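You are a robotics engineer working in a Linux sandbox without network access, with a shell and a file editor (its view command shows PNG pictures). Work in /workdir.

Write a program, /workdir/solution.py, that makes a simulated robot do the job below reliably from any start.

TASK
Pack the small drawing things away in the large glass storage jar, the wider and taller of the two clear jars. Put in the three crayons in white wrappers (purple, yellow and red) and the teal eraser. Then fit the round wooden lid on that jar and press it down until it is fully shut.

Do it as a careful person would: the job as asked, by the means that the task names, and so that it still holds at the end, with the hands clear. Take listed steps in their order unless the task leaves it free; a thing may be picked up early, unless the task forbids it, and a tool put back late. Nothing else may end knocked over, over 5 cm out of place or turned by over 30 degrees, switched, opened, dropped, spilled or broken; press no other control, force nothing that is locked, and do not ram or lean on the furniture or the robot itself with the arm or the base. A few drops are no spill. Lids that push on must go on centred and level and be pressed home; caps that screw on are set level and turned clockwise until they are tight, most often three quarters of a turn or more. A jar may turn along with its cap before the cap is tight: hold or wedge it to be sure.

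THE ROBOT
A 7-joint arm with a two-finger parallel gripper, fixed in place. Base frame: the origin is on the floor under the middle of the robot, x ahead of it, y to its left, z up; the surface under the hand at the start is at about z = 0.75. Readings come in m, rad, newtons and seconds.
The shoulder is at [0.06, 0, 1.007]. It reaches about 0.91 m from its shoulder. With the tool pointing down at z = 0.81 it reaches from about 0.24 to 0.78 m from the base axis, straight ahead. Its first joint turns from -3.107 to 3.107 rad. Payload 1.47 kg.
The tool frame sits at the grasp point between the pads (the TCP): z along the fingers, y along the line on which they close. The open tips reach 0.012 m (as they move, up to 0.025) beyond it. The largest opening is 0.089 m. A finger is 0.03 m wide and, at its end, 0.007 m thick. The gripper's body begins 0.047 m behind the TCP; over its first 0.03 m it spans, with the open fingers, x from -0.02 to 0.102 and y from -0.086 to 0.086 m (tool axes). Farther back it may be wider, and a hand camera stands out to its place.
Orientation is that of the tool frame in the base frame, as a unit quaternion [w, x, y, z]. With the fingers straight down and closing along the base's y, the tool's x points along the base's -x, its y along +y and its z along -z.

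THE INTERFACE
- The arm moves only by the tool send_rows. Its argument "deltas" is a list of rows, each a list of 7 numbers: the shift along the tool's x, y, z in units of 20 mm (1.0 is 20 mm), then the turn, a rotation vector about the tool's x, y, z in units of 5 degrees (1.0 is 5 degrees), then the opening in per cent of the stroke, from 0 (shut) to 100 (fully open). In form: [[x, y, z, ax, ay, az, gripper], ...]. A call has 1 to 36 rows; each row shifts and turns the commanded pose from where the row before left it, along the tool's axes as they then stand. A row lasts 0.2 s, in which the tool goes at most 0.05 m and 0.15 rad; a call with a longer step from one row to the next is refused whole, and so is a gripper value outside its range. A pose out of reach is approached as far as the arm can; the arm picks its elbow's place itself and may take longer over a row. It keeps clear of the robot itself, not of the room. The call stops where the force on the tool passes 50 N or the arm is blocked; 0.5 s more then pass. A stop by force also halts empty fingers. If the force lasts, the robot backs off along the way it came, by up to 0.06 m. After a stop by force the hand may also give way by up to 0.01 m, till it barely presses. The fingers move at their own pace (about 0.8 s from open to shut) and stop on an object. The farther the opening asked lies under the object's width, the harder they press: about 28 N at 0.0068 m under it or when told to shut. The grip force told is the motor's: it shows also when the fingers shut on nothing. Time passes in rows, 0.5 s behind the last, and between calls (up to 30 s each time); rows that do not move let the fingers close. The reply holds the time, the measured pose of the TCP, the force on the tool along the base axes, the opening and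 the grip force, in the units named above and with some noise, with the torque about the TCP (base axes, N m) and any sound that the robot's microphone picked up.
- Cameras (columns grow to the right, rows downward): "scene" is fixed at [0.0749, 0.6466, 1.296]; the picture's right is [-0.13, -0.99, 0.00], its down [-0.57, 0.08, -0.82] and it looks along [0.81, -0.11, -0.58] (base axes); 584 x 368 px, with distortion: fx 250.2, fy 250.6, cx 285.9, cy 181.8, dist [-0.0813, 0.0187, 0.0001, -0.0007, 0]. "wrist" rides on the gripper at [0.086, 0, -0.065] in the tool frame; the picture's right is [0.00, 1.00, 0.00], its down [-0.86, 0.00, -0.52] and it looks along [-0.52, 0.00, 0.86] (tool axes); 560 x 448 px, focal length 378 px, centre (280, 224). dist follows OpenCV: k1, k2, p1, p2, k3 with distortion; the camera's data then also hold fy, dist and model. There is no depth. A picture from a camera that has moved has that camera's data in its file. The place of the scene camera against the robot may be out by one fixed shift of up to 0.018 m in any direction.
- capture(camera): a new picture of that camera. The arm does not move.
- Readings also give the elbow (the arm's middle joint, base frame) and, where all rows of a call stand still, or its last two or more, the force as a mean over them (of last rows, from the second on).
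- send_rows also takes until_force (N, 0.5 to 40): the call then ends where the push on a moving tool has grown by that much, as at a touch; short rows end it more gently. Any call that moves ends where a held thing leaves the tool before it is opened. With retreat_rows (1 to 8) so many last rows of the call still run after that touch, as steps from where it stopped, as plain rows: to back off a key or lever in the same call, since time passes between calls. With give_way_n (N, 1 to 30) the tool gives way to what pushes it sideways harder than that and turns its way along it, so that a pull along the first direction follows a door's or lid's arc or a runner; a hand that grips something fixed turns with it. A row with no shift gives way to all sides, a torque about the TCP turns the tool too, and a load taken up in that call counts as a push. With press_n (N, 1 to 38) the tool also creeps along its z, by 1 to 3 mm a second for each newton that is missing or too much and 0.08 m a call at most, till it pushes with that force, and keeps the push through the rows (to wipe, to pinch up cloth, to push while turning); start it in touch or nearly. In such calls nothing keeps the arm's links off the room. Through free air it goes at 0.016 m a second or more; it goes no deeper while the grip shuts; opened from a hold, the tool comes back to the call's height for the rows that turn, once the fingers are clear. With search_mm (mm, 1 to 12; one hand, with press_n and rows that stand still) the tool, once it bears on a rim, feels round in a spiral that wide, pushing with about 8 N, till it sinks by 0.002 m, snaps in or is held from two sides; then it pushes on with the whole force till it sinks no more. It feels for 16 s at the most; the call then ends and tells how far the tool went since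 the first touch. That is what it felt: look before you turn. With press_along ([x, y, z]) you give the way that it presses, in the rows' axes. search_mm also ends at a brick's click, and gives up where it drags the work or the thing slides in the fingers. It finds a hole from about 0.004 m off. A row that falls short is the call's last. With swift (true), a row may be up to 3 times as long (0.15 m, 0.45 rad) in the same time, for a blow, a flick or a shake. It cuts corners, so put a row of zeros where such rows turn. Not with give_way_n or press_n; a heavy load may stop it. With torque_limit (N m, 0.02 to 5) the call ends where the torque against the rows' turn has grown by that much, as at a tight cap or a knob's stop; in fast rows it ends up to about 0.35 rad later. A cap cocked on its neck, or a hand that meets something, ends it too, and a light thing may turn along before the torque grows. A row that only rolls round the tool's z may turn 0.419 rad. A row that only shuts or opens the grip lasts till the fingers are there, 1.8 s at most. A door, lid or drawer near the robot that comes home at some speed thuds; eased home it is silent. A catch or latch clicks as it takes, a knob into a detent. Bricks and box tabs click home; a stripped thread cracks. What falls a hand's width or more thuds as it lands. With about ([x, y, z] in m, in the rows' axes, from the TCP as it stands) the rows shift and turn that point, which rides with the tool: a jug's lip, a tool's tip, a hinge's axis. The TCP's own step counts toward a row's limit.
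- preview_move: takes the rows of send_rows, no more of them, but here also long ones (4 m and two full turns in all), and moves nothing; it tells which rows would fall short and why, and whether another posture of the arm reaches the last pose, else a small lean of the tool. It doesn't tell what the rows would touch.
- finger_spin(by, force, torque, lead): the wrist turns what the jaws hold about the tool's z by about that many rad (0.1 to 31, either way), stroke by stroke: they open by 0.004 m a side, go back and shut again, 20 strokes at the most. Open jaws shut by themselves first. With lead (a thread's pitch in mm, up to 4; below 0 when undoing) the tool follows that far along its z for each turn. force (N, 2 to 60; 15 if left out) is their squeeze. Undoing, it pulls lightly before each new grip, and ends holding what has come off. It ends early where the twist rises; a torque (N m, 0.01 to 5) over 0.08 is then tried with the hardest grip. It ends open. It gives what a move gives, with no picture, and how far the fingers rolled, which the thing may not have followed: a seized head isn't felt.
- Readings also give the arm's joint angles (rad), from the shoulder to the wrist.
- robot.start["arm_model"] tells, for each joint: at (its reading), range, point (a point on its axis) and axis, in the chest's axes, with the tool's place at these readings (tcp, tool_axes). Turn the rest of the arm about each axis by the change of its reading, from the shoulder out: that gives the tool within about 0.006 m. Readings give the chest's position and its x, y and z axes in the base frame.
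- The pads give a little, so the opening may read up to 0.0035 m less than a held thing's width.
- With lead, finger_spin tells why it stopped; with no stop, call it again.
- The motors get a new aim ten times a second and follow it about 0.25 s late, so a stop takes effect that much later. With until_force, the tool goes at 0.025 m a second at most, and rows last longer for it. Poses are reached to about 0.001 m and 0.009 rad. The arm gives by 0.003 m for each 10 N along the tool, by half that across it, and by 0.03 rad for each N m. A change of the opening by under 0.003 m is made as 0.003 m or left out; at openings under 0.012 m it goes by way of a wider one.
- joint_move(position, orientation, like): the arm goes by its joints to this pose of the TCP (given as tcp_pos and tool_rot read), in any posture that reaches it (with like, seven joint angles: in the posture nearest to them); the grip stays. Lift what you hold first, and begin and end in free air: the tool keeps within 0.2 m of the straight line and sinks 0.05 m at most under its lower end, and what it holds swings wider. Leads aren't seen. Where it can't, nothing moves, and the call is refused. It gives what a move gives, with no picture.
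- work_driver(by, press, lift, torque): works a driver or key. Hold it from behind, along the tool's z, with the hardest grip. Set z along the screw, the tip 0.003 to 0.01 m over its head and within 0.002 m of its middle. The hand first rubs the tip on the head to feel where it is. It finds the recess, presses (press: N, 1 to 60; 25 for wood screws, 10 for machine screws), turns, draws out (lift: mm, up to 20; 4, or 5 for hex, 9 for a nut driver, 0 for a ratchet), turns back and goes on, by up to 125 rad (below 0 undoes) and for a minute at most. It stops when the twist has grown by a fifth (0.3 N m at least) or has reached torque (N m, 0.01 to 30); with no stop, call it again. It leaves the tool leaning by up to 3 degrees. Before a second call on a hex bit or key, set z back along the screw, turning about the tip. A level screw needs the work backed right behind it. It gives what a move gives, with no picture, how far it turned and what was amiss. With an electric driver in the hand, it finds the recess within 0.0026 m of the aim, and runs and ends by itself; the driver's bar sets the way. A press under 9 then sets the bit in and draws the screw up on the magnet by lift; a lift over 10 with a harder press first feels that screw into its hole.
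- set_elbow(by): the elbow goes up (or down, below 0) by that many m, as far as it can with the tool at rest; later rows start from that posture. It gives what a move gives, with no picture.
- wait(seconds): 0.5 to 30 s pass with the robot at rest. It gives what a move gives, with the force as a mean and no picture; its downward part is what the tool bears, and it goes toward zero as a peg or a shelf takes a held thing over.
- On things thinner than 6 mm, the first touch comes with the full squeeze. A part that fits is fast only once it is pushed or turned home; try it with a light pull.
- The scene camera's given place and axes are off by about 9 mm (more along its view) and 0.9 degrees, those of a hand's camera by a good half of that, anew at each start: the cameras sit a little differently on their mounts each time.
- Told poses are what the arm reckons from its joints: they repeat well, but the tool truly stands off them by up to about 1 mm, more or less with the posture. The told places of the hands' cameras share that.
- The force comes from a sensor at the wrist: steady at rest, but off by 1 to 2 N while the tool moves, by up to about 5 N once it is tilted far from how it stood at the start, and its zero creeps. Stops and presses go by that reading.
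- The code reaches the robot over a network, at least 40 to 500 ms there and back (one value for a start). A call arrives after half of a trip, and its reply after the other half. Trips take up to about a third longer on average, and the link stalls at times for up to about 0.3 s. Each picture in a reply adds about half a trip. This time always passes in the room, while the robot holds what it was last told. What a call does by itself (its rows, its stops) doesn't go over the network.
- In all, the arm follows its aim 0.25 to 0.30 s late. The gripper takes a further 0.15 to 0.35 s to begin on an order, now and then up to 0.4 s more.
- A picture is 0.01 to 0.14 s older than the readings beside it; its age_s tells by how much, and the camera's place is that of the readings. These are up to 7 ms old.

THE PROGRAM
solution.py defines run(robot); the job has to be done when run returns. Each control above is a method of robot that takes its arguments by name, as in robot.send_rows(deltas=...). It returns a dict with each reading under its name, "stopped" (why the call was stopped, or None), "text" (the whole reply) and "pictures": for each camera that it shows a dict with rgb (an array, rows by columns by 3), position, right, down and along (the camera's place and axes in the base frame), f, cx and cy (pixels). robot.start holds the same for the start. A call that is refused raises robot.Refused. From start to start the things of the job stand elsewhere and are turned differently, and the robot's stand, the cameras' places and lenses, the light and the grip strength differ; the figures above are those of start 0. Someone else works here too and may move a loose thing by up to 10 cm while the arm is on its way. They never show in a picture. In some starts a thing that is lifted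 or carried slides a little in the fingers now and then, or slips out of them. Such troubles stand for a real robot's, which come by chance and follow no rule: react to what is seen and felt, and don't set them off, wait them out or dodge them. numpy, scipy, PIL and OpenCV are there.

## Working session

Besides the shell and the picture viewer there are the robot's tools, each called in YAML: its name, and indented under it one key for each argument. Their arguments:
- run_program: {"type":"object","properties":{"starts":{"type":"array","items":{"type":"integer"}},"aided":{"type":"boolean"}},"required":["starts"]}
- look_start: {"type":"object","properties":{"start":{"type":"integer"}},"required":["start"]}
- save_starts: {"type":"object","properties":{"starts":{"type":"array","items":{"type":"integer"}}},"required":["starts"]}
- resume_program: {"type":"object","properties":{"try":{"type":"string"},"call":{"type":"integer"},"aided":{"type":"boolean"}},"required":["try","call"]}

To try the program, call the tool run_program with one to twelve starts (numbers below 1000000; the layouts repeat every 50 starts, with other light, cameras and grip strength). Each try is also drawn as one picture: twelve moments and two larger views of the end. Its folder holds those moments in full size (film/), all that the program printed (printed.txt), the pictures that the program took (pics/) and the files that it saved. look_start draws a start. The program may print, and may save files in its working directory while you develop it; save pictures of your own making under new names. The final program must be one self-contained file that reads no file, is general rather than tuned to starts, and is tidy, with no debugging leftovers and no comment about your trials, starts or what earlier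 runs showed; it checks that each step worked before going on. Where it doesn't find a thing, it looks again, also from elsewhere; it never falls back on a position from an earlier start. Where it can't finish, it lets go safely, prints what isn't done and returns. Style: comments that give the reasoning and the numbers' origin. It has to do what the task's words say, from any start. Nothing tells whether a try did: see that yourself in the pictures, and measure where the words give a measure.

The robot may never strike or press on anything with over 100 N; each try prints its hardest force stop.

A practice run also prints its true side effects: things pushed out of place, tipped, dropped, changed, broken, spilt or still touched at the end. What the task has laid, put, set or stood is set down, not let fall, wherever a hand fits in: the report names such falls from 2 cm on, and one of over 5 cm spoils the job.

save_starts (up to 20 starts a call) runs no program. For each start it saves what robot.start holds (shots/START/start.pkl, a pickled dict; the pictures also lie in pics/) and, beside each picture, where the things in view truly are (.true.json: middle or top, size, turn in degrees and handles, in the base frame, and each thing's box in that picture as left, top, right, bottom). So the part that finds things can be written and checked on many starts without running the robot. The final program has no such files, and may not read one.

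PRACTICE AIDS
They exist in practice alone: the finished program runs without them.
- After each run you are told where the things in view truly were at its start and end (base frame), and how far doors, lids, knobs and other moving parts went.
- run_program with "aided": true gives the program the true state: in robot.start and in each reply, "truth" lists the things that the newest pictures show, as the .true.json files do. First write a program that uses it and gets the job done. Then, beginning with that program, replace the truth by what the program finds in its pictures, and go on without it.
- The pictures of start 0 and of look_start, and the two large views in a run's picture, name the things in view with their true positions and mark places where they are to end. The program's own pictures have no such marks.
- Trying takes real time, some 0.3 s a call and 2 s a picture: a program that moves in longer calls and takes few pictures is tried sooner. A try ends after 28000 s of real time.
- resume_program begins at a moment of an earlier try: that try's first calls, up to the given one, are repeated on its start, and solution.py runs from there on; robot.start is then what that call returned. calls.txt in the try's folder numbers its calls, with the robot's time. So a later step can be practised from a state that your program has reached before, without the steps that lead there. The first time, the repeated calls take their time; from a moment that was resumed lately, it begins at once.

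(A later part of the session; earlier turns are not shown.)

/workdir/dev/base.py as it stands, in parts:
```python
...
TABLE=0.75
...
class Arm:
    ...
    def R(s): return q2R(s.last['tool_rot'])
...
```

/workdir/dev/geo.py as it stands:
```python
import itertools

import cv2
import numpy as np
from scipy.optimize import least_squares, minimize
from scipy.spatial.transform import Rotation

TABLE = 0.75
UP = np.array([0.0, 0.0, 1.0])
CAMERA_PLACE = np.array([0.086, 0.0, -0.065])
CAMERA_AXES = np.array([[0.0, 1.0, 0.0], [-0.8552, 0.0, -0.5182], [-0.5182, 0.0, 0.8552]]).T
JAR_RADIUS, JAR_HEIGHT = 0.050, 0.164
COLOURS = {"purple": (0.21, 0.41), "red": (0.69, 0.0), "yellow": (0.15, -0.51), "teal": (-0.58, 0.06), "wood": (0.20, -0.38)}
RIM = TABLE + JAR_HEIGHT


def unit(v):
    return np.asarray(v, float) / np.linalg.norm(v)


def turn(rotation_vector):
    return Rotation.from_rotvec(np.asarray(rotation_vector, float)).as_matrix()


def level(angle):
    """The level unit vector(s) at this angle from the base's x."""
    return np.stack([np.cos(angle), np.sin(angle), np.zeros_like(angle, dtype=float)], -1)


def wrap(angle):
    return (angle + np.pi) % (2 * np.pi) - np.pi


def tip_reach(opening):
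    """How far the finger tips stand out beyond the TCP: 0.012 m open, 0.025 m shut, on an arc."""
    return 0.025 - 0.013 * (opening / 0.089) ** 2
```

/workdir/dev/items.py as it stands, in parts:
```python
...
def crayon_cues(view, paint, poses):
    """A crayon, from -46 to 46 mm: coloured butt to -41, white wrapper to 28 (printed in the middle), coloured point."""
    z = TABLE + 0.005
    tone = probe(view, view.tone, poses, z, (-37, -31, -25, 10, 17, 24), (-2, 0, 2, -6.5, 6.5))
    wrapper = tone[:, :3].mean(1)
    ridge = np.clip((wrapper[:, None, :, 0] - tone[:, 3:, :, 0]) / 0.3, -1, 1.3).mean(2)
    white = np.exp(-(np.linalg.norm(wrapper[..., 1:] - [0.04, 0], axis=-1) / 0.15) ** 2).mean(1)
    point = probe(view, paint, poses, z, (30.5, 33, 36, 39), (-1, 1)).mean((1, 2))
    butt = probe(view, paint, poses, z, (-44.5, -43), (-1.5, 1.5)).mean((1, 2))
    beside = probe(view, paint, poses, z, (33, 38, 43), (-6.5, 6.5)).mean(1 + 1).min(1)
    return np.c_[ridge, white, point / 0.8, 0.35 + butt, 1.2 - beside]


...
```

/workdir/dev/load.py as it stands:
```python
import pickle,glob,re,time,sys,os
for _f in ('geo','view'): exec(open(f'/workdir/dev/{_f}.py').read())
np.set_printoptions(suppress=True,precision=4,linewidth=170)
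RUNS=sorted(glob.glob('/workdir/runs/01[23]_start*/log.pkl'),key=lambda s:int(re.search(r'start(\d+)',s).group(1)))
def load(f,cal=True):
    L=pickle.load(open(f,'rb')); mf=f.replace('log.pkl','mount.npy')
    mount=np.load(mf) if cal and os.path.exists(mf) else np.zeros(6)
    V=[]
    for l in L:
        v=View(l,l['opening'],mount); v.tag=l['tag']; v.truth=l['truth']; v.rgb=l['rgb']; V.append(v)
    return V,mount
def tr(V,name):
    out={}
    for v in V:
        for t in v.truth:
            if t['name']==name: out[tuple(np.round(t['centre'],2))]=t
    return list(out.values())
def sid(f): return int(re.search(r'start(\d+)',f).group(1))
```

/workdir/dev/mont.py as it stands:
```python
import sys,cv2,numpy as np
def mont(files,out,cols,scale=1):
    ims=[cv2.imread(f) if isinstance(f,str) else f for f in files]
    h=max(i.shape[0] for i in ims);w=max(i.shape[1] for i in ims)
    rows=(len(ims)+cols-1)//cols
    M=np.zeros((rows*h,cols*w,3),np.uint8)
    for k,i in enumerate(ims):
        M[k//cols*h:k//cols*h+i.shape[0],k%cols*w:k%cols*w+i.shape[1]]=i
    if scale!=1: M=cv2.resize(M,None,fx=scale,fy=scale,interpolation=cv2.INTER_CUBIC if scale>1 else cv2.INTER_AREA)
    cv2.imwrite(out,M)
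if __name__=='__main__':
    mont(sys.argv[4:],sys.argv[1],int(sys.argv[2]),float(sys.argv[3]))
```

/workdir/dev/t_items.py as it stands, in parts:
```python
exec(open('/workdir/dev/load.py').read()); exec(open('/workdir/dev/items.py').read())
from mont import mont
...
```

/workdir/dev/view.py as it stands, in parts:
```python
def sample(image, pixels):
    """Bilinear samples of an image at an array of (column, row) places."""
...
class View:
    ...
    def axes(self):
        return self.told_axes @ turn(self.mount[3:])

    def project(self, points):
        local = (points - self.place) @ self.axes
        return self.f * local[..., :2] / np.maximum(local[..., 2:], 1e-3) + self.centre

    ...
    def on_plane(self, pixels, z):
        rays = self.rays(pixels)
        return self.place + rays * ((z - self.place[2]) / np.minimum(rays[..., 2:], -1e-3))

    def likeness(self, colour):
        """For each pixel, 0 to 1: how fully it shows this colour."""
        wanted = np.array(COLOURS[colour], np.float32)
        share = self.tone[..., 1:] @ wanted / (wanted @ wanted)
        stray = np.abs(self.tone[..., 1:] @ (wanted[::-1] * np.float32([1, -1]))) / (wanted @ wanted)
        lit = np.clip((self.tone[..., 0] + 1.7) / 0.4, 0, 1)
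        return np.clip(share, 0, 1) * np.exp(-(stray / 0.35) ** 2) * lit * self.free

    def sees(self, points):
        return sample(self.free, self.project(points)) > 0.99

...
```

View /workdir/v/a.png

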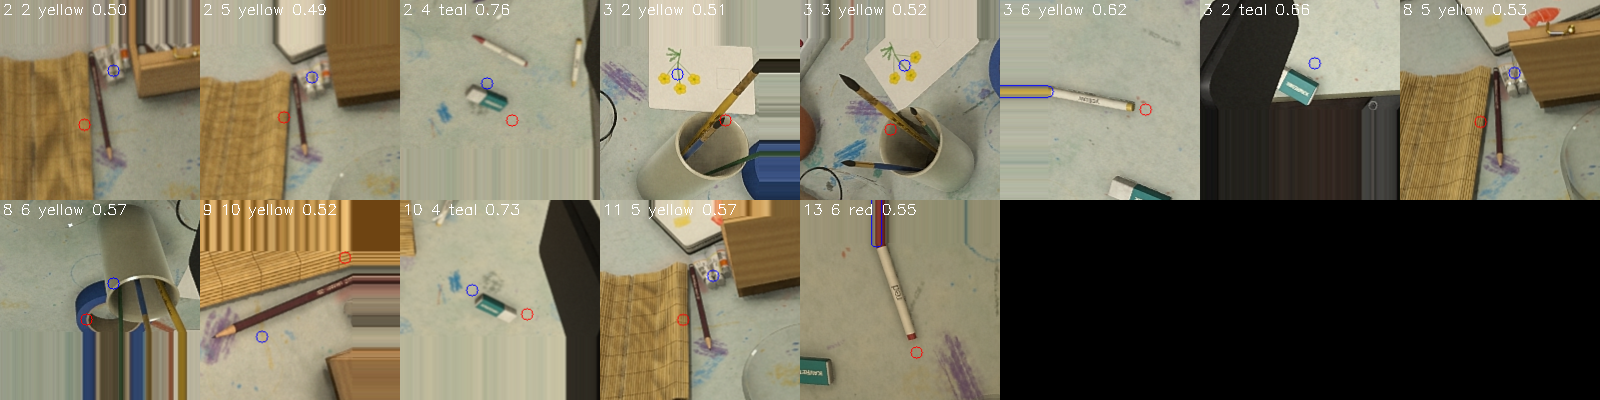

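```bash
cd /workdir && python3 - <<'EOF'
s=open('dev/items.py').read()
s=s.replace("ridge = np.clip((wrapper[:, None, :, 0] - tone[:, 3:, :, 0]) / 0.3, -1, 1.3).mean(2)",
"ridge = np.clip((wrapper[:, None, :, 0] - tone[:, 3:, :, 0]) / 0.25, -1, 1.3).reshape(-1, 4, 3).mean(2)")
s=s.replace("axis=-1) / 0.15) ** 2).mean(1)\n    point","axis=-1) / 0.12) ** 2).mean(1)\n    point")
s=s.replace(".mean(1 + 1).min(1)",".mean((1, 2))")
s=s.replace("1.2 - beside]","1.2 - beside, np.minimum(1, 1.3 + np.median(wrapper[..., 0], axis=1))]")
s+='''

def lid_outline(view, centre, axes, radius=0.050, n=72):
    """The lid's outline as this view has it, for a top face at `centre` with these axes: the top's edge
    where the flank is turned away, the flange's lower edge where the flank shows."""
    out = level(np.arange(n) * 2 * np.pi / n) @ axes.T
    top = centre + radius * out
    shows = np.sum((view.place - top) * out, -1, keepdims=True) > 0
    return top - shows * 0.015 * axes[:, 2], out


def lid_edges(view, wood, centre, axes, span):
    """How far, in m, the wood ends outside the outline, along each of its spokes, and how surely."""
    points, out = lid_outline(view, centre, axes)
    offsets = np.linspace(-span, span, 41)
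    pixels = view.project(points[:, None] + out[:, None] * offsets[:, None])
    profile = sample(wood, pixels)
    drop = profile[:, :-4] - profile[:, 4:]
    weights = np.clip(drop - 0.5 * drop.max(1, keepdims=True), 0, None) + 1e-9
    sure = (profile[:, :8].mean(1) - profile[:, -8:].mean(1) > 0.4) & (sample(view.free, pixels).min(1) > 0.99)
    return (weights @ offsets[2:-2] / weights.sum(1)), sure, out


def find_lid(view, z=TABLE + 0.025):
    wood = np.clip(view.likeness("wood") / 0.75, 0, 1)
    pixels = np.argwhere(cv2.erode(wood, np.ones((15, 15)))[::4, ::4] > 0.7)[:, ::-1] * 4.0
    seeds = view.on_plane(pixels, z)
    if not len(seeds):
        return None, 0.0
    spokes = level(np.radians(np.arange(0, 360, 15.0)))
    inner, outer = (sample(wood, view.project(seeds[:, None] + r * spokes)) for r in (0.043, 0.062))
    centre = seeds[(inner * (1 - outer)).mean(1).argmax()]
    for span in (0.012, 0.006, 0.004):
        offset, sure, out = lid_edges(view, wood, centre, np.eye(3), span)
        if sure.sum() < 24:
            return None, 0.0
        fit = least_squares(lambda c: (offset - out[:, :2] @ c)[sure] / 0.001, np.zeros(2), loss="cauchy", x_scale=0.001)
        centre = centre + np.r_[fit.x, 0]
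    return centre, np.sum(np.abs(fit.fun) < 1.2) / len(sure), np.median(fit.fun)
'''
open('dev/items.py','w').write(s)
EOF
cat > dev/t_lid.py <<'EOF'
exec(open('/workdir/dev/load.py').read()); exec(open('/workdir/dev/items.py').read())
G=[];B=[]
for f in RUNS:
    V,m=load(f); c=np.array(tr(V,'lid')[0]['centre']); row=[]
    for i,v in enumerate(V):
        r=find_lid(v); vis=v.sees(c+0.055*level(np.arange(0,6.3,.3))).mean()
        if r[0] is not None and np.linalg.norm((r[0]-c)[:2])<0.01: row.append('%d:%.1f %.2f (%.1f %.1f) %.1f'%(i,vis,r[1],*((r[0]-c)[:2]*1e3),r[2]))
        else:
            if vis>0.8: row.append('%d MISS %.1f'%(i,vis))
            B.append((round(float(r[1]),2),sid(f),i))
    print(sid(f),' | '.join(row))
print(sorted(B)[::-1][:5])
EOF
PYTHONPATH=$PYTHONPATH:dev python3 dev/t_items.py;  python3 dev/t_lid.py
```

```text
weak 2 0 purple 0.46
weak 2 0 red 0.47
missed 2 4 teal 0.76
weak 10 4 yellow 0.36
missed 10 4 teal 0.73
0.10478426681624518
(False, False) 138 [   0.36   -8.82   -3.8  -179.57] [ 0.64 -3.06 -1.74 -0.73] [ 0.94 -0.17 -0.33  0.01] [1.   2.28 1.33 0.85] [1.   4.39 3.3  1.71]
(False, True) 88 [ 0.81 -2.16 -1.51 -1.14] [ 0.84 -1.67 -1.35 -0.57] [ 0.98  0.06 -0.29  0.14] [1.   1.97 1.35 0.72] [1.   2.72 2.09 2.01]
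(True, False) 55 [ 0.53 -0.28 -3.58 -5.01] [ 0.54 -0.19 -2.65 -3.05] [ 0.88  1.06 -0.46  0.15] [0.99 2.53 2.34 4.07] [1.   4.2  3.25 6.43]
(True, True) 34 [ 0.59 -0.12 -1.5  -5.83] [ 0.73  0.17 -1.19 -2.15] [ 0.95  1.37 -0.02 -0.14] [1.   2.61 3.12 1.62] [1.   2.81 3.31 1.87]
purple [(0.38, 13, 5), (0.38, 3, 3), (0.37, 13, 3), (0.37, 13, 2), (0.37, 0, 3)]
yellow [(0.63, 3, 6), (0.51, 11, 5), (0.47, 12, 5), (0.44, 8, 7), (0.41, 4, 11)]
red [(0.55, 13, 6), (0.51, 9, 2), (0.41, 7, 2), (0.39, 4, 3), (0.39, 3, 2)]
teal [(0.76, 2, 4), (0.73, 10, 4), (0.66, 3, 2), (0.35, 11, 6), (0.27, 3, 9)]
0 3:1.0 1.00 (1.0 -1.2) 0.0 | 4:1.0 0.96 (1.1 -1.1) -0.4 | 5:1.0 0.94 (0.9 -0.8) -0.3 | 6:1.0 0.93 (0.8 -0.5) -0.6 | 7:1.0 0.68 (1.5 -0.3) -0.5 | 12:1.0 1.00 (1.1 -1.4) -0.2
1 0:0.9 0.60 (2.6 -2.0) -0.0 | 2:0.8 0.81 (0.6 0.4) -0.5 | 3:1.0 1.00 (1.4 -0.2) -0.2 | 4:0.5 0.50 (0.5 0.0) -0.2 | 5:1.0 0.88 (0.1 0.2) -0.1 | 6:1.0 1.00 (0.2 0.4) -0.7 | 11:1.0 1.00 (0.9 -0.4) -0.1
2 3:1.0 1.00 (1.6 1.3) 0.0 | 5:0.7 0.72 (1.1 2.0) -0.3 | 6:1.0 0.82 (0.7 1.8) -0.4 | 7:1.0 0.99 (1.6 2.4) -0.5 | 12:1.0 1.00 (1.8 1.3) -0.1
3 0:1.0 1.00 (1.0 0.3) -0.4 | 3:1.0 0.99 (1.4 -0.1) -0.1 | 4:0.6 0.57 (0.9 0.2) -0.1 | 5:1.0 0.94 (0.7 0.8) -0.2 | 6:1.0 1.00 (0.9 1.1) -0.5 | 11:1.0 1.00 (1.5 0.2) -0.0
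4 0:0.7 0.61 (-1.2 1.3) 0.3 | 2:0.6 0.49 (0.7 1.2) -0.3 | 3:1.0 1.00 (1.2 0.5) 0.2 | 12:1.0 1.00 (0.9 0.5) -0.1
5 0:1.0 0.99 (-0.3 0.3) -0.7 | 3:1.0 1.00 (0.5 0.1) 0.1 | 4:1.0 1.00 (-0.2 0.4) -0.4 | 5:1.0 0.69 (-1.4 1.5) -0.6 | 6:1.0 1.00 (0.1 1.0) -0.6 | 11:1.0 1.00 (0.1 0.1) -0.1
7 0:1.0 0.71 (-3.0 0.6) -0.1 | 3:1.0 1.00 (-0.4 -0.4) -0.1 | 5:1.0 0.69 (-1.7 1.2) -0.2 | 7:0.8 0.79 (-0.3 -0.3) -0.3 | 11:1.0 1.00 (0.3 -0.5) 0.0
8 0:1.0 0.89 (-2.0 1.2) -0.4 | 3:1.0 1.00 (-0.4 0.2) -0.3 | 4:0.6 0.58 (-0.3 0.2) -0.3 | 6:0.9 0.72 (-1.1 1.6) -0.4 | 7:0.7 0.65 (-0.3 0.5) -0.3 | 11:1.0 1.00 (-0.2 0.2) -0.1
9 0:1.0 0.85 (-2.5 1.1) -0.2 | 3:1.0 1.00 (-0.3 0.3) -0.3 | 5:0.8 0.68 (-2.6 1.5) 0.2 | 11:1.0 1.00 (-0.4 0.1) -0.2
10 0:1.0 0.92 (-0.0 -1.2) -0.7 | 2:0.8 0.76 (-0.2 -0.8) -0.5 | 3:1.0 1.00 (0.5 -1.1) -0.5 | 11:1.0 1.00 (0.7 -1.1) -0.2
11 0:1.0 0.78 (-2.8 0.1) -0.1 | 2:0.7 0.57 (-0.3 -0.6) -0.5 | 3:1.0 1.00 (0.4 -1.5) 0.1 | 5:0.7 0.67 (-0.5 -0.7) -0.2 | 6:1.0 0.83 (0.0 -0.1) -0.5 | 7:1.0 1.00 (0.3 -0.7) -0.4 | 12:1.0 1.00 (0.6 -1.5) -0.2
12 0:1.0 0.99 (-1.5 -0.1) -0.3 | 3:1.0 1.00 (-0.6 -0.3) -0.0 | 4:0.6 0.60 (-0.4 -0.7) -0.0 | 5:0.7 0.74 (-1.2 -0.7) -0.5 | 6:1.0 0.81 (-1.4 0.5) -0.3 | 7:1.0 1.00 (-0.4 0.1) -0.4 | 12:1.0 1.00 (-0.5 -0.5) -0.1
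13 0:1.0 1.00 (0.6 -0.9) -0.4 | 3:1.0 1.00 (0.8 -0.8) 0.0 | 9:1.0 0.89 (0.4 -0.4) -0.3 | 12:1.0 1.00 (0.6 -1.1) -0.1
[(0.17, 10, 4), (0.0, 13, 11), (0.0, 13, 10), (0.0, 13, 8), (0.0, 13, 7)]
```

```bash
cd /workdir && python3 - <<'EOF'
import pickle,numpy as np
np.set_printoptions(suppress=True,precision=3,linewidth=170)
S=[pickle.load(open(f'shots/{s}/start.pkl','rb')) for s in range(40)]
print(list(S[0].keys()))
for k in ('chest position','tcp_pos','joint angles'):
    a=np.array([s[k] for s in S]); print(k,a.min(0),a.max(0))
for k,v in S[0]['arm_model'].items(): print(k,np.array(v) if not isinstance(v,str) else v)
EOF
```

```text
['stopped', 'text', 'clock', 'tcp_pos', 'tool_rot', 'wrist_force', 'ft_torque', 'opening', 'grasp_force', 'joint angles', 'elbow', 'chest position', 'chest axes', 'pictures', 'arm_model']
chest position [-0.    -0.     1.007] [0.    0.    1.007]
tcp_pos [0.011 0.03  1.134] [0.446 0.482 1.231]
joint angles [ 0.641 -0.744 -0.878  1.349 -0.522  1.588 -2.66 ] [ 1.676  0.047  0.038  1.995  0.012  1.969 -1.461]
at [ 1.15  -0.024  0.019  1.507  0.     1.66  -1.972]
range [[-3.054  3.054]
 [-2.025  2.059]
 [-3.054  3.054]
 [-0.052  3.159]
 [-3.054  3.054]
 [-1.658  3.107]
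 [-3.054  3.054]]
point [[ 0.06   0.     0.   ]
 [ 0.06   0.     0.   ]
 [ 0.057 -0.006  0.293]
 [ 0.078  0.042  0.294]
 [ 0.208  0.349  0.402]
 [ 0.208  0.349  0.402]
 [ 0.238  0.419  0.304]]
axis [[ 0.     0.     1.   ]
 [-0.913  0.408  0.   ]
 [-0.01  -0.022  1.   ]
 [-0.92   0.391 -0.001]
 [ 0.389  0.917  0.088]
 [-0.92   0.391 -0.   ]
 [ 0.    -0.001 -1.   ]]
slides [False False False False False False False]
tcp [0.238 0.419 0.155]
tool_axes [[-1.     0.     0.   ]
 [ 0.     1.    -0.001]
 [ 0.    -0.001 -1.   ]]
```

```bash
cd /workdir && cat > dev/kin.py <<'EOF'
def tool_down(heading, pitch=0.0, roll=0.0):
    """Tool axes with the fingers down and the camera looking toward `heading`. A pitch over 0 swings
    the fingers that way and lowers the camera; a roll swings them along the line of the jaws."""
    return turn(heading * UP) @ turn([roll, 0, 0]) @ np.diag([-1.0, 1.0, -1.0]) @ turn([0, -pitch, 0])


def camera_pose(place, target, heading):
    """The tool pose that puts the camera at `place`, aimed at `target`, the picture's down toward `heading`."""
    along = unit(target - place)
    down = unit(level(heading) - along * (level(heading) @ along))
    axes = np.c_[np.cross(down, along), down, along] @ CAMERA_AXES.T
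    axes = Rotation.from_matrix(axes).as_matrix()
    return place - axes @ CAMERA_PLACE, axes


class Kinematics:
    def __init__(self, start):
        model, chest, frame = start["arm_model"], np.array(start["chest position"]), np.array(start["chest axes"])
        self.rest, self.limits = np.array(model["at"]), np.array(model["range"])
        self.points = chest + np.array(model["point"]) @ frame
        self.axes = np.array([unit(axis) for axis in model["axis"]]) @ frame
        self.tcp, self.tool = chest + np.array(model["tcp"]) @ frame, (np.array(model["tool_axes"]) @ frame).T

    def bearing(self, place):
        """The direction in which a place lies from the shoulder."""
        return np.arctan2(place[1] - self.points[0, 1], place[0] - self.points[0, 0])

    def forward(self, joints):
        """The tool's place and axes, and a point and the axis of each joint."""
        steps = turn(self.axes * (joints - self.rest)[:, None])
        rotation, shift, points, axes = np.eye(3), np.zeros(3), [], []
        for point, axis, step in zip(self.points, self.axes, steps):
            points.append(rotation @ point + shift)
            axes.append(rotation @ axis)
            shift, rotation = shift + rotation @ (point - step @ point), rotation @ step
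        return rotation @ self.tcp + shift, rotation @ self.tool, np.array(points), np.array(axes)

    def solve(self, place, tool, joints=None):
        """Joint angles for a pose, near `joints` or else near the upright posture; None unless the arm is at ease there."""
        if joints is None:
            bearing, heading = self.bearing(place), np.arctan2(-tool[0, 1], tool[1, 1]) 
            joints = np.array([bearing, 0.3, 0, 1.7, 0, 1.3, wrap(bearing - heading + np.pi)])
        low, high = self.limits[:, 0] + 0.08, self.limits[:, 1] - 0.08
        low[3], high[3] = 0.5, 2.5
        for _ in range(40):
            joints = np.clip(joints, low, high)
            at, axes, points, spins = self.forward(joints)
            error = np.r_[place - at, 0.3 * Rotation.from_matrix(tool @ axes.T).as_rotvec()]
            if np.linalg.norm(error) < 3e-4:
                return joints
            jacobian = np.vstack([np.cross(spins, at - points).T, 0.3 * spins.T])
            change = jacobian.T @ np.linalg.solve(jacobian @ jacobian.T + 1e-4 * np.eye(6), error)
            joints = joints + change * min(1, 0.3 / np.abs(change).max())
        return None

    def follow(self, places, tool):
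        """The postures along straight lines through `places`, 0.04 m apart at most, or None."""
        postures = [self.solve(places[0], tool)]
        for a, b in zip(places, places[1:]):
            for place in np.linspace(a, b, 2 + int(np.linalg.norm(b - a) / 0.04))[1:]:
                if postures[-1] is None:
                    return None
                postures.append(self.solve(place, tool, postures[-1]))
        return None if postures[-1] is None else np.array(postures)

    def forearm(self, joints):
        """Points on the middle line of the wrist and the forearm."""
        points = self.forward(joints)[2]
        over_flange = points[6] + (points[6] - self.forward(joints)[0]) * 0.66
        return np.r_[np.linspace(points[6], over_flange, 4), np.linspace(over_flange, points[5], 3), np.linspace(points[5], points[3], 10)]
EOF
cat > dev/plan.py <<'EOF'
def block(x, y, z, spacing):
    """Points on the faces of a box with these (low, high) bounds."""
    axes = [np.linspace(a, b, 2 + int(abs(b - a) / spacing)) for a, b in (x, y, z)]
    grid = np.stack(np.meshgrid(*axes, indexing="ij"), -1)
    skin = np.ones(grid.shape[:3], bool)
    skin[1:-1, 1:-1, 1:-1] = False
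    return grid[skin]


@functools.lru_cache(None)
def hand_points(opening):
    tip, half = tip_reach(opening), opening / 2
    side = [block((-0.015, 0.015), (half, half + 0.007), (tip - 0.014, tip), 0.008),
            block((-0.015, 0.015), (half, half + 0.013), (tip - 0.042, tip - 0.014), 0.012),
            block((-0.015, 0.015), (half, half + 0.022), (tip - 0.053, tip - 0.053), 0.012),
            block((-0.015, 0.015), (half, half + 0.032), (tip - 0.063, tip - 0.063), 0.012),
            block((-0.018, 0.018), (0.03, 0.053 + 0.4 * opening), (-0.10, -0.042), 0.015)]
    side = np.concatenate(side)
    return np.concatenate([side, side * [1, -1, 1],
                           block((-0.024, 0.024), (-0.052, 0.052), (-0.08, -0.047), 0.02),
                           block((-0.037, 0.037), (-0.052, 0.052), (-0.19, -0.08), 0.02),
                           block((-0.06, -0.037), (-0.035, 0.035), (-0.125, -0.08), 0.02),
                           block((0.078, 0.113), (-0.022, 0.022), (-0.103, -0.05), 0.02),
                           block((0.037, 0.09), (-0.022, 0.022), (-0.125, -0.09), 0.02)])


def clearance(points, posts):
    """The least distance between points and upright cylinders on the table, given as (x, y, radius, height)."""
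    posts = np.reshape(posts, (-1, 4))
    if not len(posts):
        return np.inf
    beside = np.linalg.norm(points[:, None, :2] - posts[:, :2], axis=-1) - posts[:, 2]
    above = points[:, 2:] - TABLE - posts[:, 3]
    return np.min(np.hypot(np.maximum(beside, 0), np.maximum(above, 0)) + np.minimum(np.maximum(beside, above), 0))


Item = collections.namedtuple("Item", "name length width height")
ITEMS = {"purple": Item("purple crayon", 0.092, 0.008, 0.008), "yellow": Item("yellow crayon", 0.092, 0.008, 0.008),
         "red": Item("red crayon", 0.092, 0.008, 0.008), "teal": Item("teal eraser", 0.062, 0.022, 0.012)}
Reach = collections.namedtuple("Reach", "tool high place joints")
TRAVEL = 1.07


def reach_down(arm, tool, place, lift, load, posts):
    """A way from travel height down to `place`, upright for its last `lift` m, with its cost; None if there is none."""
    for pull in (0.0, 0.04, 0.08, 0.13):
        high = np.r_[place[:2], TRAVEL] - pull * level(arm.bearing(place))
        postures = arm.follow([high, place + lift * UP, place], tool)
        if postures is None or postures[0, 3] > 2.35:
            continue
        way = np.linspace(high, place + lift * UP, 12)
        room = min(min(clearance(at + load @ tool.T, posts) for at in way),
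                   min(clearance(arm.forearm(joints), posts) for joints in postures) - 0.065)
        if room < 0.004:
            continue
        strain = (max(0, postures[:, 3].max() - 2.25) * 4 + max(0, 0.8 - postures[:, 3].min()) * 4
                  + max(0, 0.45 - postures[:, 5].min()) * 3 + max(0, np.abs(postures[:, 2]).max() - 0.4)
                  + max(0, np.abs(postures[:, 6]).max() - 2.6) + max(0, 0.025 - room) * 80)
        return Reach(tool, high, place, postures[0]), strain + 2 * pull
    return None


def cheapest(options, attempt):
    """Options are (cost, ...) with costs that `attempt` can only add to: the best of them, tried lazily."""
    best, least = None, np.inf
    for option in sorted(options, key=lambda o: o[0])[:120]:
        if option[0] >= least:
            break
        result = attempt(*option[1:])
        if result and option[0] + result[1] < least:
            best, least = (result[0], option), option[0] + result[1]
    return best, least


def outreach(points, place, arm):
    """How far the low parts of the hand stand out behind the work, where the tall things of the desk are."""
    low = points[points[:, 2] < TABLE + 0.21]
    return max(0, np.max((low - place) @ level(arm.bearing(place))) - 0.06)


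def plan_grasp(arm, item, pose, posts, neighbours, tried=()):
    centre = np.r_[pose[:2], TABLE]
    options = []
    for flip, skew, pitch, roll, offset in itertools.product(
            (0, np.pi), (0, -0.3, 0.3, -0.6, 0.6), (-0.75, -0.6, -0.45, -0.3), (0, -0.15, 0.15), (0.25, 0.1)):
        tool = tool_down(pose[2] + flip + skew, pitch, roll)
        opening = round(item.width / np.cos(skew) + 0.024 + 0.02 * abs(np.tan(skew)), 3)
        grip = centre + offset * item.length * level(pose[2] + flip)
        tips = hand_points(item.width) @ tool.T
        corner = tool @ [-0.015, 0, tip_reach(item.width)]
        place = np.r_[grip[:2] - corner[:2], TABLE + 0.001 - tips[:, 2].min()]
        hand = place + hand_points(opening) @ tool.T
        room = clearance(hand, posts)
        if room < 0.004:
            continue
        cost = (2.5 * abs(skew) + 8 * abs(roll) + 2.5 * abs(pitch + 0.65) + 4 * (0.25 - offset)
                + max(0, 0.025 - room) * 120 + max(0, 0.005 - clearance(hand[hand[:, 2] < TABLE + 0.03], neighbours)) * 400
                + 15 * outreach(hand, centre, arm) + 1.5 * tried.count((flip, skew, offset)))
        body = block((offset * item.length - item.length / 2 + 0 * 1, offset * item.length + item.length / 2),
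                     (-item.width / 2, item.width / 2), (0, item.height), 0.03)
        heading = pose[2] + flip + skew
        held = (grip + body @ turn((heading + np.pi) * UP).T - place) @ tool
        options.append((cost, tool, place, opening, held, (flip, skew, offset)))
    return cheapest(options, lambda tool, place, opening, held, key: reach_down(arm, tool, place, 0.03, hand_points(opening), posts))


def plan_drop(arm, item, held, jar):
    bearing = arm.bearing(jar)
    hand = hand_points(item.width + 0.012)
    inside = np.r_[held, hand[hand[:, 2] > -0.015]]
    options = []
    for swing, pitch, lean in itertools.product(np.radians([0, -30, 30, -60, 60, -90, 90, -120, 120]), (0.3, 0.15, 0), (0, 0.12, 0.25, 0.4)):
        heading = bearing + np.pi + swing
        tool = turn(-lean * level(bearing + np.pi / 2)) @ tool_down(heading, pitch)
        frame = turn(heading * UP)
        extent = inside @ tool.T @ frame
        shift = -frame @ np.r_[(extent.min(0) + extent.max(0))[:2] / 2, 0]
        gap = JAR_RADIUS - 0.003 - np.linalg.norm((shift + inside @ tool.T)[:, :2], axis=1).max()
        points = shift + hand @ tool.T
        z = RIM + 0.007 - points[np.linalg.norm(points[:, :2], axis=1) > JAR_RADIUS - 0.011, 2].min()
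        place = np.r_[(jar + shift)[:2], z]
        lowest = z + (held @ tool.T)[:, 2].min()
        if gap > 0.003:
            cost = max(0, 0.016 - gap) * 200 + 20 * (lowest - TABLE) + 0.3 * abs(swing) + lean
            options.append((cost, tool, place, RIM + 0.025 - lowest))
    posts = [(*jar[:2], JAR_RADIUS, JAR_HEIGHT)]
    return cheapest(options, lambda tool, place, lift: reach_down(arm, tool, place, lift, np.r_[hand, held], posts))
EOF
sed -i 's/^import itertools/import collections\nimport functools\nimport itertools/' dev/geo.py
cat > dev/t_plan.py <<'EOF'
exec(open('/workdir/dev/load.py').read())
for _f in ('kin','plan'): exec(open(f'/workdir/dev/{_f}.py').read())
import json
def truth(s):
    th={}
    for c in ['scene','wrist']:
        for t in json.load(open(f'shots/{s}/pics/000_{c}.true.json'))['things']:
            th[(t['name'],tuple(t.get('centre',[0,0,0])))]=t
    return list(th.values())
def chain(t):
    c=np.array(t['centre']); L,W,H=t['size']; d=level(np.radians(t['yaw']))
    return [(*(c+x*d)[:2],W/2,H) for x in np.linspace(-L/2+W/2,L/2-W/2,12)]
for s in range(int(sys.argv[1]),int(sys.argv[2])):
    st=pickle.load(open(f'shots/{s}/start.pkl','rb')); K=Kinematics(st); T=truth(s)
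    J=np.array([t for t in T if t['name']=='glass storage jar'][0]['centre']); J[2]=TABLE
    its=[t for t in T if t['name']=='crayon']+[t for t in T if t['name']=='eraser'][:1]
    out=[]; t0=time.time()
    for i,(t,col) in enumerate(zip(its,('purple','yellow','red','teal'))):
        pose=np.r_[t['centre'][:2],np.radians(t['yaw'])]
        b,c=plan_grasp(K,ITEMS[col],pose,[(*J[:2],0.05,0.164)],[p for u in its[i+1:] for p in chain(u)])
        if b is None: out.append('NONE r=%.2f'%np.hypot(*pose[:2])); continue
        r,o=b; d,c2=plan_drop(K,ITEMS[col],o[4],J)
        inc=lambda R:np.degrees(np.arcsin(R[2,0]))
        out.append('%.1f p%.0f sk%.1f r%.0f/%s'%(c,inc(r.tool),o[5][1],np.degrees(r.tool[2,1]),'NONE' if d is None else '%.1f p%.0f z%.3f'%(c2,inc(d[0].tool),d[0].place[2])))
    print(s,'%.2f'%np.hypot(*J[:2]),' | '.join(out),'%.1fs'%(time.time()-t0))
EOF
python3 dev/t_plan.py 0 40
```

```text
0 0.74 0.1 p34 sk0.0 r0/3.0 p-17 z0.909 | 0.1 p34 sk0.0 r0/3.0 p-17 z0.909 | 2.1 p17 sk0.0 r0/4.6 p-21 z0.916 | 1.1 p43 sk-0.3 r0/2.9 p7 z0.893 3.3s
1 0.53 1.1 p43 sk-0.3 r0/1.4 p-9 z0.888 | 0.7 p26 sk0.0 r0/2.9 p-17 z0.907 | 1.0 p26 sk0.0 r0/2.9 p-17 z0.907 | 0.1 p34 sk0.0 r0/2.4 p0 z0.891 0.5s
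2 0.59 2.8 p17 sk0.3 r0/3.8 p-17 z0.907 | 0.8 p34 sk0.0 r0/1.8 p-17 z0.907 | 0.1 p34 sk0.0 r0/1.8 p-17 z0.907 | 0.1 p34 sk0.0 r0/2.4 p0 z0.891 1.6s
3 0.45 1.1 p34 sk-0.3 r0/1.8 p-17 z0.907 | 0.5 p26 sk0.0 r0/2.9 p-17 z0.907 | 1.3 p17 sk0.0 r0/3.8 p-17 z0.907 | 1.8 p17 sk0.0 r0/2.9 p-9 z0.894 0.9s
4 0.57 1.1 p34 sk0.0 r0/1.8 p-17 z0.907 | 4.7 p17 sk0.6 r-9/3.9 p-17 z0.907 | 1.9 p26 sk0.0 r0/2.9 p-17 z0.907 | 0.1 p34 sk0.0 r0/2.4 p0 z0.891 2.8s
5 0.48 3.3 p43 sk-0.6 r0/2.4 p-9 z0.895 | 1.7 p34 sk0.3 r0/1.8 p-17 z0.907 | 1.9 p34 sk-0.6 r0/1.8 p-17 z0.907 | 0.2 p43 sk0.0 r0/2.5 p0 z0.891 2.5s
6 0.69 2.8 p17 sk0.3 r0/4.5 p-17 z0.907 | 1.9 p34 sk-0.6 r0/2.5 p-17 z0.907 | 2.0 p43 sk0.6 r0/1.9 p-9 z0.888 | 0.7 p34 sk0.0 r0/2.5 p-2 z0.892 3.4s
7 0.54 1.8 p34 sk0.3 r0/1.8 p-17 z0.907 | 1.1 p17 sk0.0 r0/3.8 p-17 z0.907 | 0.1 p34 sk0.0 r0/1.8 p-17 z0.907 | 0.5 p34 sk0.0 r0/2.4 p0 z0.891 0.9s
8 0.68 1.0 p34 sk0.0 r0/2.3 p-17 z0.907 | 0.1 p34 sk0.0 r0/2.3 p-17 z0.907 | 0.2 p34 sk0.0 r0/2.3 p-17 z0.907 | 1.0 p34 sk0.0 r0/2.4 p0 z0.891 0.9s
9 0.49 2.0 p17 sk0.0 r0/3.8 p-17 z0.907 | 0.9 p26 sk0.0 r0/2.9 p-17 z0.907 | 0.1 p34 sk0.0 r0/1.8 p-17 z0.907 | 0.1 p34 sk0.0 r0/2.4 p0 z0.891 0.3s
10 0.73 0.2 p34 sk0.0 r0/3.0 p-17 z0.909 | 2.7 p17 sk0.0 r9/4.8 p-21 z0.921 | 0.1 p34 sk0.0 r0/3.0 p-17 z0.909 | 0.2 p34 sk0.0 r0/3.1 p7 z0.893 2.9s
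11 0.61 0.4 p34 sk0.0 r0/1.9 p-17 z0.907 | 1.1 p43 sk0.3 r0/1.4 p-9 z0.888 | 0.7 p43 sk0.0 r0/1.4 p-9 z0.888 | 0.9 p17 sk0.0 r0/2.7 p0 z0.891 0.4s
12 0.60 1.2 p26 sk0.0 r0/3.1 p-17 z0.907 | 1.0 p34 sk0.0 r0/2.0 p-17 z0.907 | 1.5 p17 sk0.0 r0/4.0 p-17 z0.907 | 2.8 p43 sk-0.6 r0/2.2 p0 z0.891 1.0s
13 0.65 2.0 p17 sk0.0 r0/4.2 p-17 z0.907 | 1.0 p34 sk0.0 r0/2.2 p-17 z0.907 | 0.1 p34 sk0.0 r0/2.2 p-17 z0.907 | 2.7 p17 sk-0.3 r0/2.7 p0 z0.891 3.0s
14 0.71 0.1 p34 sk0.0 r0/2.4 p-17 z0.907 | 0.5 p43 sk0.0 r0/2.0 p-9 z0.888 | 0.9 p34 sk0.0 r0/2.4 p-17 z0.907 | 0.8 p34 sk0.0 r0/2.4 p0 z0.891 0.9s
15 0.63 0.4 p43 sk0.0 r0/1.4 p-9 z0.888 | 0.1 p34 sk0.0 r0/2.1 p-17 z0.907 | 0.1 p34 sk0.0 r0/2.1 p-17 z0.907 0.3s
16 0.67 2.3 p34 sk0.3 r0/2.2 p-17 z0.907 | 0.1 p34 sk0.0 r0/2.2 p-17 z0.907 | 0.6 p34 sk0.0 r0/2.2 p-17 z0.907 | 1.1 p34 sk0.0 r0/2.4 p0 z0.891 0.8s
17 0.69 0.1 p34 sk0.0 r0/2.5 p-17 z0.907 | 1.2 p17 sk0.0 r0/4.5 p-17 z0.907 | 0.3 p34 sk0.0 r0/2.5 p-17 z0.907 | 0.5 p43 sk0.0 r0/2.5 p-2 z0.892 0.9s
18 0.53 0.1 p34 sk0.0 r0/1.8 p-17 z0.907 | 2.7 p26 sk0.3 r0/2.9 p-17 z0.907 | 2.0 p17 sk0.0 r0/3.8 p-17 z0.907 | 2.6 p17 sk0.3 r0/2.7 p0 z0.891 1.4s
19 0.49 0.2 p34 sk0.0 r0/1.8 p-17 z0.907 | 1.8 p43 sk-0.6 r0/1.4 p-9 z0.888 | 0.1 p34 sk0.0 r0/1.8 p-17 z0.907 | 0.1 p34 sk0.0 r0/2.4 p0 z0.891 0.6s
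20 0.68 0.1 p34 sk0.0 r0/2.5 p-17 z0.907 | 0.7 p43 sk0.0 r0/1.8 p-9 z0.888 | 0.5 p34 sk0.0 r0/2.5 p-17 z0.907 | 0.9 p43 sk0.0 r0/2.4 p0 z0.891 0.9s
21 0.65 0.2 p34 sk0.0 r0/2.3 p-17 z0.907 | 1.4 p17 sk0.0 r0/4.1 p-17 z0.907 | 0.7 p43 sk0.0 r0/1.6 p-10 z0.895 | 0.9 p34 sk0.0 r0/2.4 p0 z0.891 0.5s
22 0.74 0.2 p34 sk0.0 r0/2.6 p-17 z0.907 | 2.4 p17 sk0.0 r0/4.5 p-17 z0.907 | 0.1 p34 sk0.0 r0/2.6 p-17 z0.907 | 1.8 p34 sk0.3 r0/3.1 p7 z0.893 2.6s
23 0.77 0.1 p34 sk0.0 r0/3.3 p-21 z0.916 | 0.2 p43 sk0.0 r0/2.5 p-12 z0.900 | 0.1 p34 sk0.0 r0/3.3 p-21 z0.916 | 1.3 p26 sk0.0 r0/3.6 p-1 z0.900 3.4s
24 0.69 0.1 p34 sk0.0 r0/2.5 p-17 z0.907 | 0.8 p43 sk0.0 r0/2.1 p-9 z0.888 | 0.1 p34 sk0.0 r0/2.5 p-17 z0.907 | 0.2 p34 sk0.0 r0/2.5 p-2 z0.892 0.9s
25 0.67 0.1 p34 sk0.0 r0/2.3 p-17 z0.907 | 2.0 p17 sk0.0 r0/4.2 p-17 z0.907 | 0.1 p34 sk0.0 r0/2.3 p-17 z0.907 | 0.2 p34 sk0.0 r0/2.4 p0 z0.891 1.5s
26 0.59 0.2 p34 sk0.0 r0/1.8 p-17 z0.907 | 0.2 p34 sk0.0 r0/1.8 p-17 z0.907 | 0.4 p43 sk0.0 r0/1.4 p-9 z0.888 | 0.1 p34 sk0.0 r0/2.4 p0 z0.891 0.3s
27 0.70 1.5 p34 sk0.3 r0/2.5 p-17 z0.907 | 0.2 p43 sk0.0 r0/2.1 p-9 z0.888 | 0.1 p34 sk0.0 r0/2.5 p-17 z0.907 1.1s
28 0.56 NONE r=0.49 | 0.5 p43 sk0.0 r0/1.4 p-9 z0.888 | 0.4 p43 sk0.0 r0/1.4 p-9 z0.888 | 0.6 p26 sk0.0 r0/2.5 p0 z0.891 1.2s
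29 0.55 1.6 p34 sk0.0 r0/1.8 p-17 z0.907 | 8.8 p17 sk-0.3 r9/4.0 p-17 z0.909 | 0.7 p34 sk0.0 r0/1.8 p-17 z0.907 | 0.2 p34 sk0.0 r0/2.4 p0 z0.891 3.2s
30 0.63 0.3 p34 sk0.0 r0/2.2 p-17 z0.907 | 0.5 p43 sk0.0 r0/1.4 p-9 z0.888 | 0.3 p34 sk0.0 r0/2.2 p-17 z0.907 | 0.1 p34 sk0.0 r0/2.4 p0 z0.891 0.4s
31 0.61 0.1 p34 sk0.0 r0/1.9 p-17 z0.907 | 1.1 p43 sk0.0 r0/1.4 p-9 z0.888 | 1.6 p43 sk-0.3 r0/1.4 p-9 z0.888 | 2.6 p34 sk0.6 r0/2.4 p0 z0.891 1.8s
32 0.46 1.8 p34 sk-0.3 r0/1.8 p-17 z0.907 | 2.7 p17 sk-0.3 r0/3.8 p-17 z0.907 | 0.2 p34 sk0.0 r0/1.8 p-17 z0.907 | 1.5 p43 sk-0.3 r0/2.8 p0 z0.891 2.3s
33 0.69 2.7 p17 sk0.0 r0/4.7 p-17 z0.909 | 0.1 p34 sk0.0 r0/2.5 p-17 z0.907 | 0.2 p43 sk0.0 r0/2.1 p-9 z0.888 | 1.6 p34 sk-0.3 r0/2.5 p-2 z0.892 2.8s
34 0.57 0.1 p34 sk0.0 r0/1.8 p-17 z0.907 | 0.5 p43 sk0.0 r0/1.4 p-9 z0.888 | 1.0 p43 sk0.0 r0/1.4 p-9 z0.888 | 0.1 p34 sk0.0 r0/2.4 p0 z0.891 0.3s
35 0.76 0.3 p43 sk0.0 r0/2.4 p-12 z0.900 | 1.4 p34 sk-0.3 r0/2.8 p-17 z0.907 | 1.0 p26 sk0.0 r0/3.7 p-21 z0.916 | 0.1 p34 sk0.0 r0/3.1 p7 z0.893 2.3s
36 0.66 1.0 p34 sk0.0 r0/2.2 p-17 z0.907 | 1.2 p43 sk-0.3 r0/1.5 p-9 z0.888 | 1.2 p17 sk0.0 r0/4.2 p-17 z0.907 | 1.6 p17 sk0.0 r0/2.7 p0 z0.891 1.1s
37 0.67 2.8 p17 sk0.3 r0/4.2 p-17 z0.907 | 1.3 p34 sk0.0 r0/2.3 p-17 z0.907 | 0.1 p34 sk0.0 r0/2.3 p-17 z0.907 | 1.6 p17 sk0.0 r0/2.7 p0 z0.891 2.8s
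38 0.63 3.1 p34 sk-0.6 r0/3.0 p-9 z0.895 | 1.8 p43 sk-0.6 r0/1.4 p-9 z0.888 | 0.4 p34 sk0.0 r0/2.1 p-17 z0.907 | 0.2 p34 sk0.0 r0/2.4 p0 z0.891 2.1s
39 0.66 3.2 p17 sk0.3 r0/4.4 p-17 z0.909 | 1.3 p43 sk-0.3 r0/1.5 p-9 z0.888 2.5s
```

```bash
cd /workdir && cat > dev/t_plan2.py <<'EOF'
import sys; sys.argv=['',0,0]
exec(open('/workdir/dev/t_plan.py').read())
for s,i in ((28,0),(29,1),(4,1)):
    T=truth(s); J=np.array([t for t in T if t['name']=='glass storage jar'][0]['centre'])
    t=[t for t in T if t['name']=='crayon'][i]; d=level(np.radians(t['yaw'])); c=np.array(t['centre'])
    print(s,J,c,t['yaw'],'jar in item frame',(J-c)@d,np.cross(d,J-c)[2], 'bearing',np.degrees(np.arctan2(c[1],c[0]-.06)))
EOF
python3 dev/t_plan2.py
```

```text
28 [0.494 0.274 0.832] [0.401 0.281 0.754] -137.0 jar in item frame -0.06324190573014533 0.06854532339714656 bearing 39.4901237403481
29 [0.433 0.344 0.832] [0.354 0.248 0.754] 11.0 jar in item frame 0.09586621104851376 0.07916229897622867 bearing 40.148883904698444
4 [0.346 0.458 0.832] [0.353 0.612 0.754] -94.0 jar in item frame 0.15411315905622178 0.003759548604776523 bearing 64.41685022590431
```

```bash
cd /workdir && cat >> dev/t_plan2.py <<'EOF'
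s=28; st=pickle.load(open(f'shots/{s}/start.pkl','rb')); K=Kinematics(st); T=truth(s)
J=np.array([t for t in T if t['name']=='glass storage jar'][0]['centre']); t=[t for t in T if t['name']=='crayon'][0]
posts=[(*J[:2],0.05,0.164)]
def cheapest(options,attempt):
    print(len(options))
    for o in sorted(options,key=lambda o:o[0])[:25]:
        tool,place=o[1],o[2]
        q=K.solve(place,tool); qh=K.solve(np.r_[place[:2],TRAVEL],tool)
        print('%.1f'%o[0],o[5],'pitch %.0f'%np.degrees(np.arcsin(tool[2,0])),None if q is None else np.round(q,1),None if qh is None else np.round(qh,1))
plan_grasp(K,ITEMS['purple'],np.r_[t['centre'][:2],np.radians(t['yaw'])],posts,[])
EOF
python3 dev/t_plan2.py
```

```text
28 [0.494 0.274 0.832] [0.401 0.281 0.754] -137.0 jar in item frame -0.06324190573014533 0.06854532339714656 bearing 39.4901237403481
29 [0.433 0.344 0.832] [0.354 0.248 0.754] 11.0 jar in item frame 0.09586621104851376 0.07916229897622867 bearing 40.148883904698444
4 [0.346 0.458 0.832] [0.353 0.612 0.754] -94.0 jar in item frame 0.15411315905622178 0.003759548604776523 bearing 64.41685022590431
41
1.4 (0, 0.3, 0.25) pitch 43 None None
1.4 (0, 0, 0.25) pitch 42 None None
1.6 (0, 0, 0.25) pitch 43 None None
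1.6 (0, 0.3, 0.25) pitch 34 None None
1.8 (0, 0, 0.25) pitch 34 None None
2.1 (0, 0.3, 0.25) pitch 34 None None
2.2 (0, 0.3, 0.25) pitch 42 None None
2.4 (0, 0.3, 0.25) pitch 26 None [ 0.7 -0.5 -0.   2.4  0.2  0.9 -0.5]
2.5 (0, -0.3, 0.25) pitch 43 None None
2.5 (0, 0, 0.1) pitch 42 None None
2.6 (0, -0.3, 0.25) pitch 42 None None
2.7 (0, -0.6, 0.25) pitch 43 None None
2.8 (0, 0.3, 0.1) pitch 43 None None
2.8 (0, 0, 0.1) pitch 34 [ 0.5  0.2  0.1  2.5 -2.6  0.1  2.4] None
2.9 (0, 0, 0.25) pitch 25 None [ 0.7 -0.5  0.   2.4 -0.2  0.8  0. ]
3.0 (0, 0.3, 0.25) pitch 25 None [ 0.7 -0.6 -0.   2.4  0.   0.8 -0.4]
3.0 (0, 0.3, 0.1) pitch 34 [ 0.6  0.2  0.1  2.5  2.1  0.2 -2.4] [ 0.7 -0.6 -0.1  2.5  0.3  0.7 -0.6]
3.1 (0, 0.6, 0.25) pitch 43 None None
3.2 (0, 0, 0.1) pitch 43 None None
3.4 (0, 0.3, 0.1) pitch 42 None None
3.5 (0, 0.6, 0.25) pitch 42 None None
3.7 (0, 0.3, 0.1) pitch 34 None None
3.8 (0, 0, 0.1) pitch 25 [ 1.   0.2 -0.4  2.5 -1.8 -0.   1.6] [ 0.7 -0.5  0.   2.4 -0.2  0.8  0. ]
3.8 (0, -0.6, 0.25) pitch 42 None [ 0.8 -0.6  0.2  2.5 -0.7  0.8  1.1]
3.8 (0, -0.6, 0.25) pitch 42 None None
```

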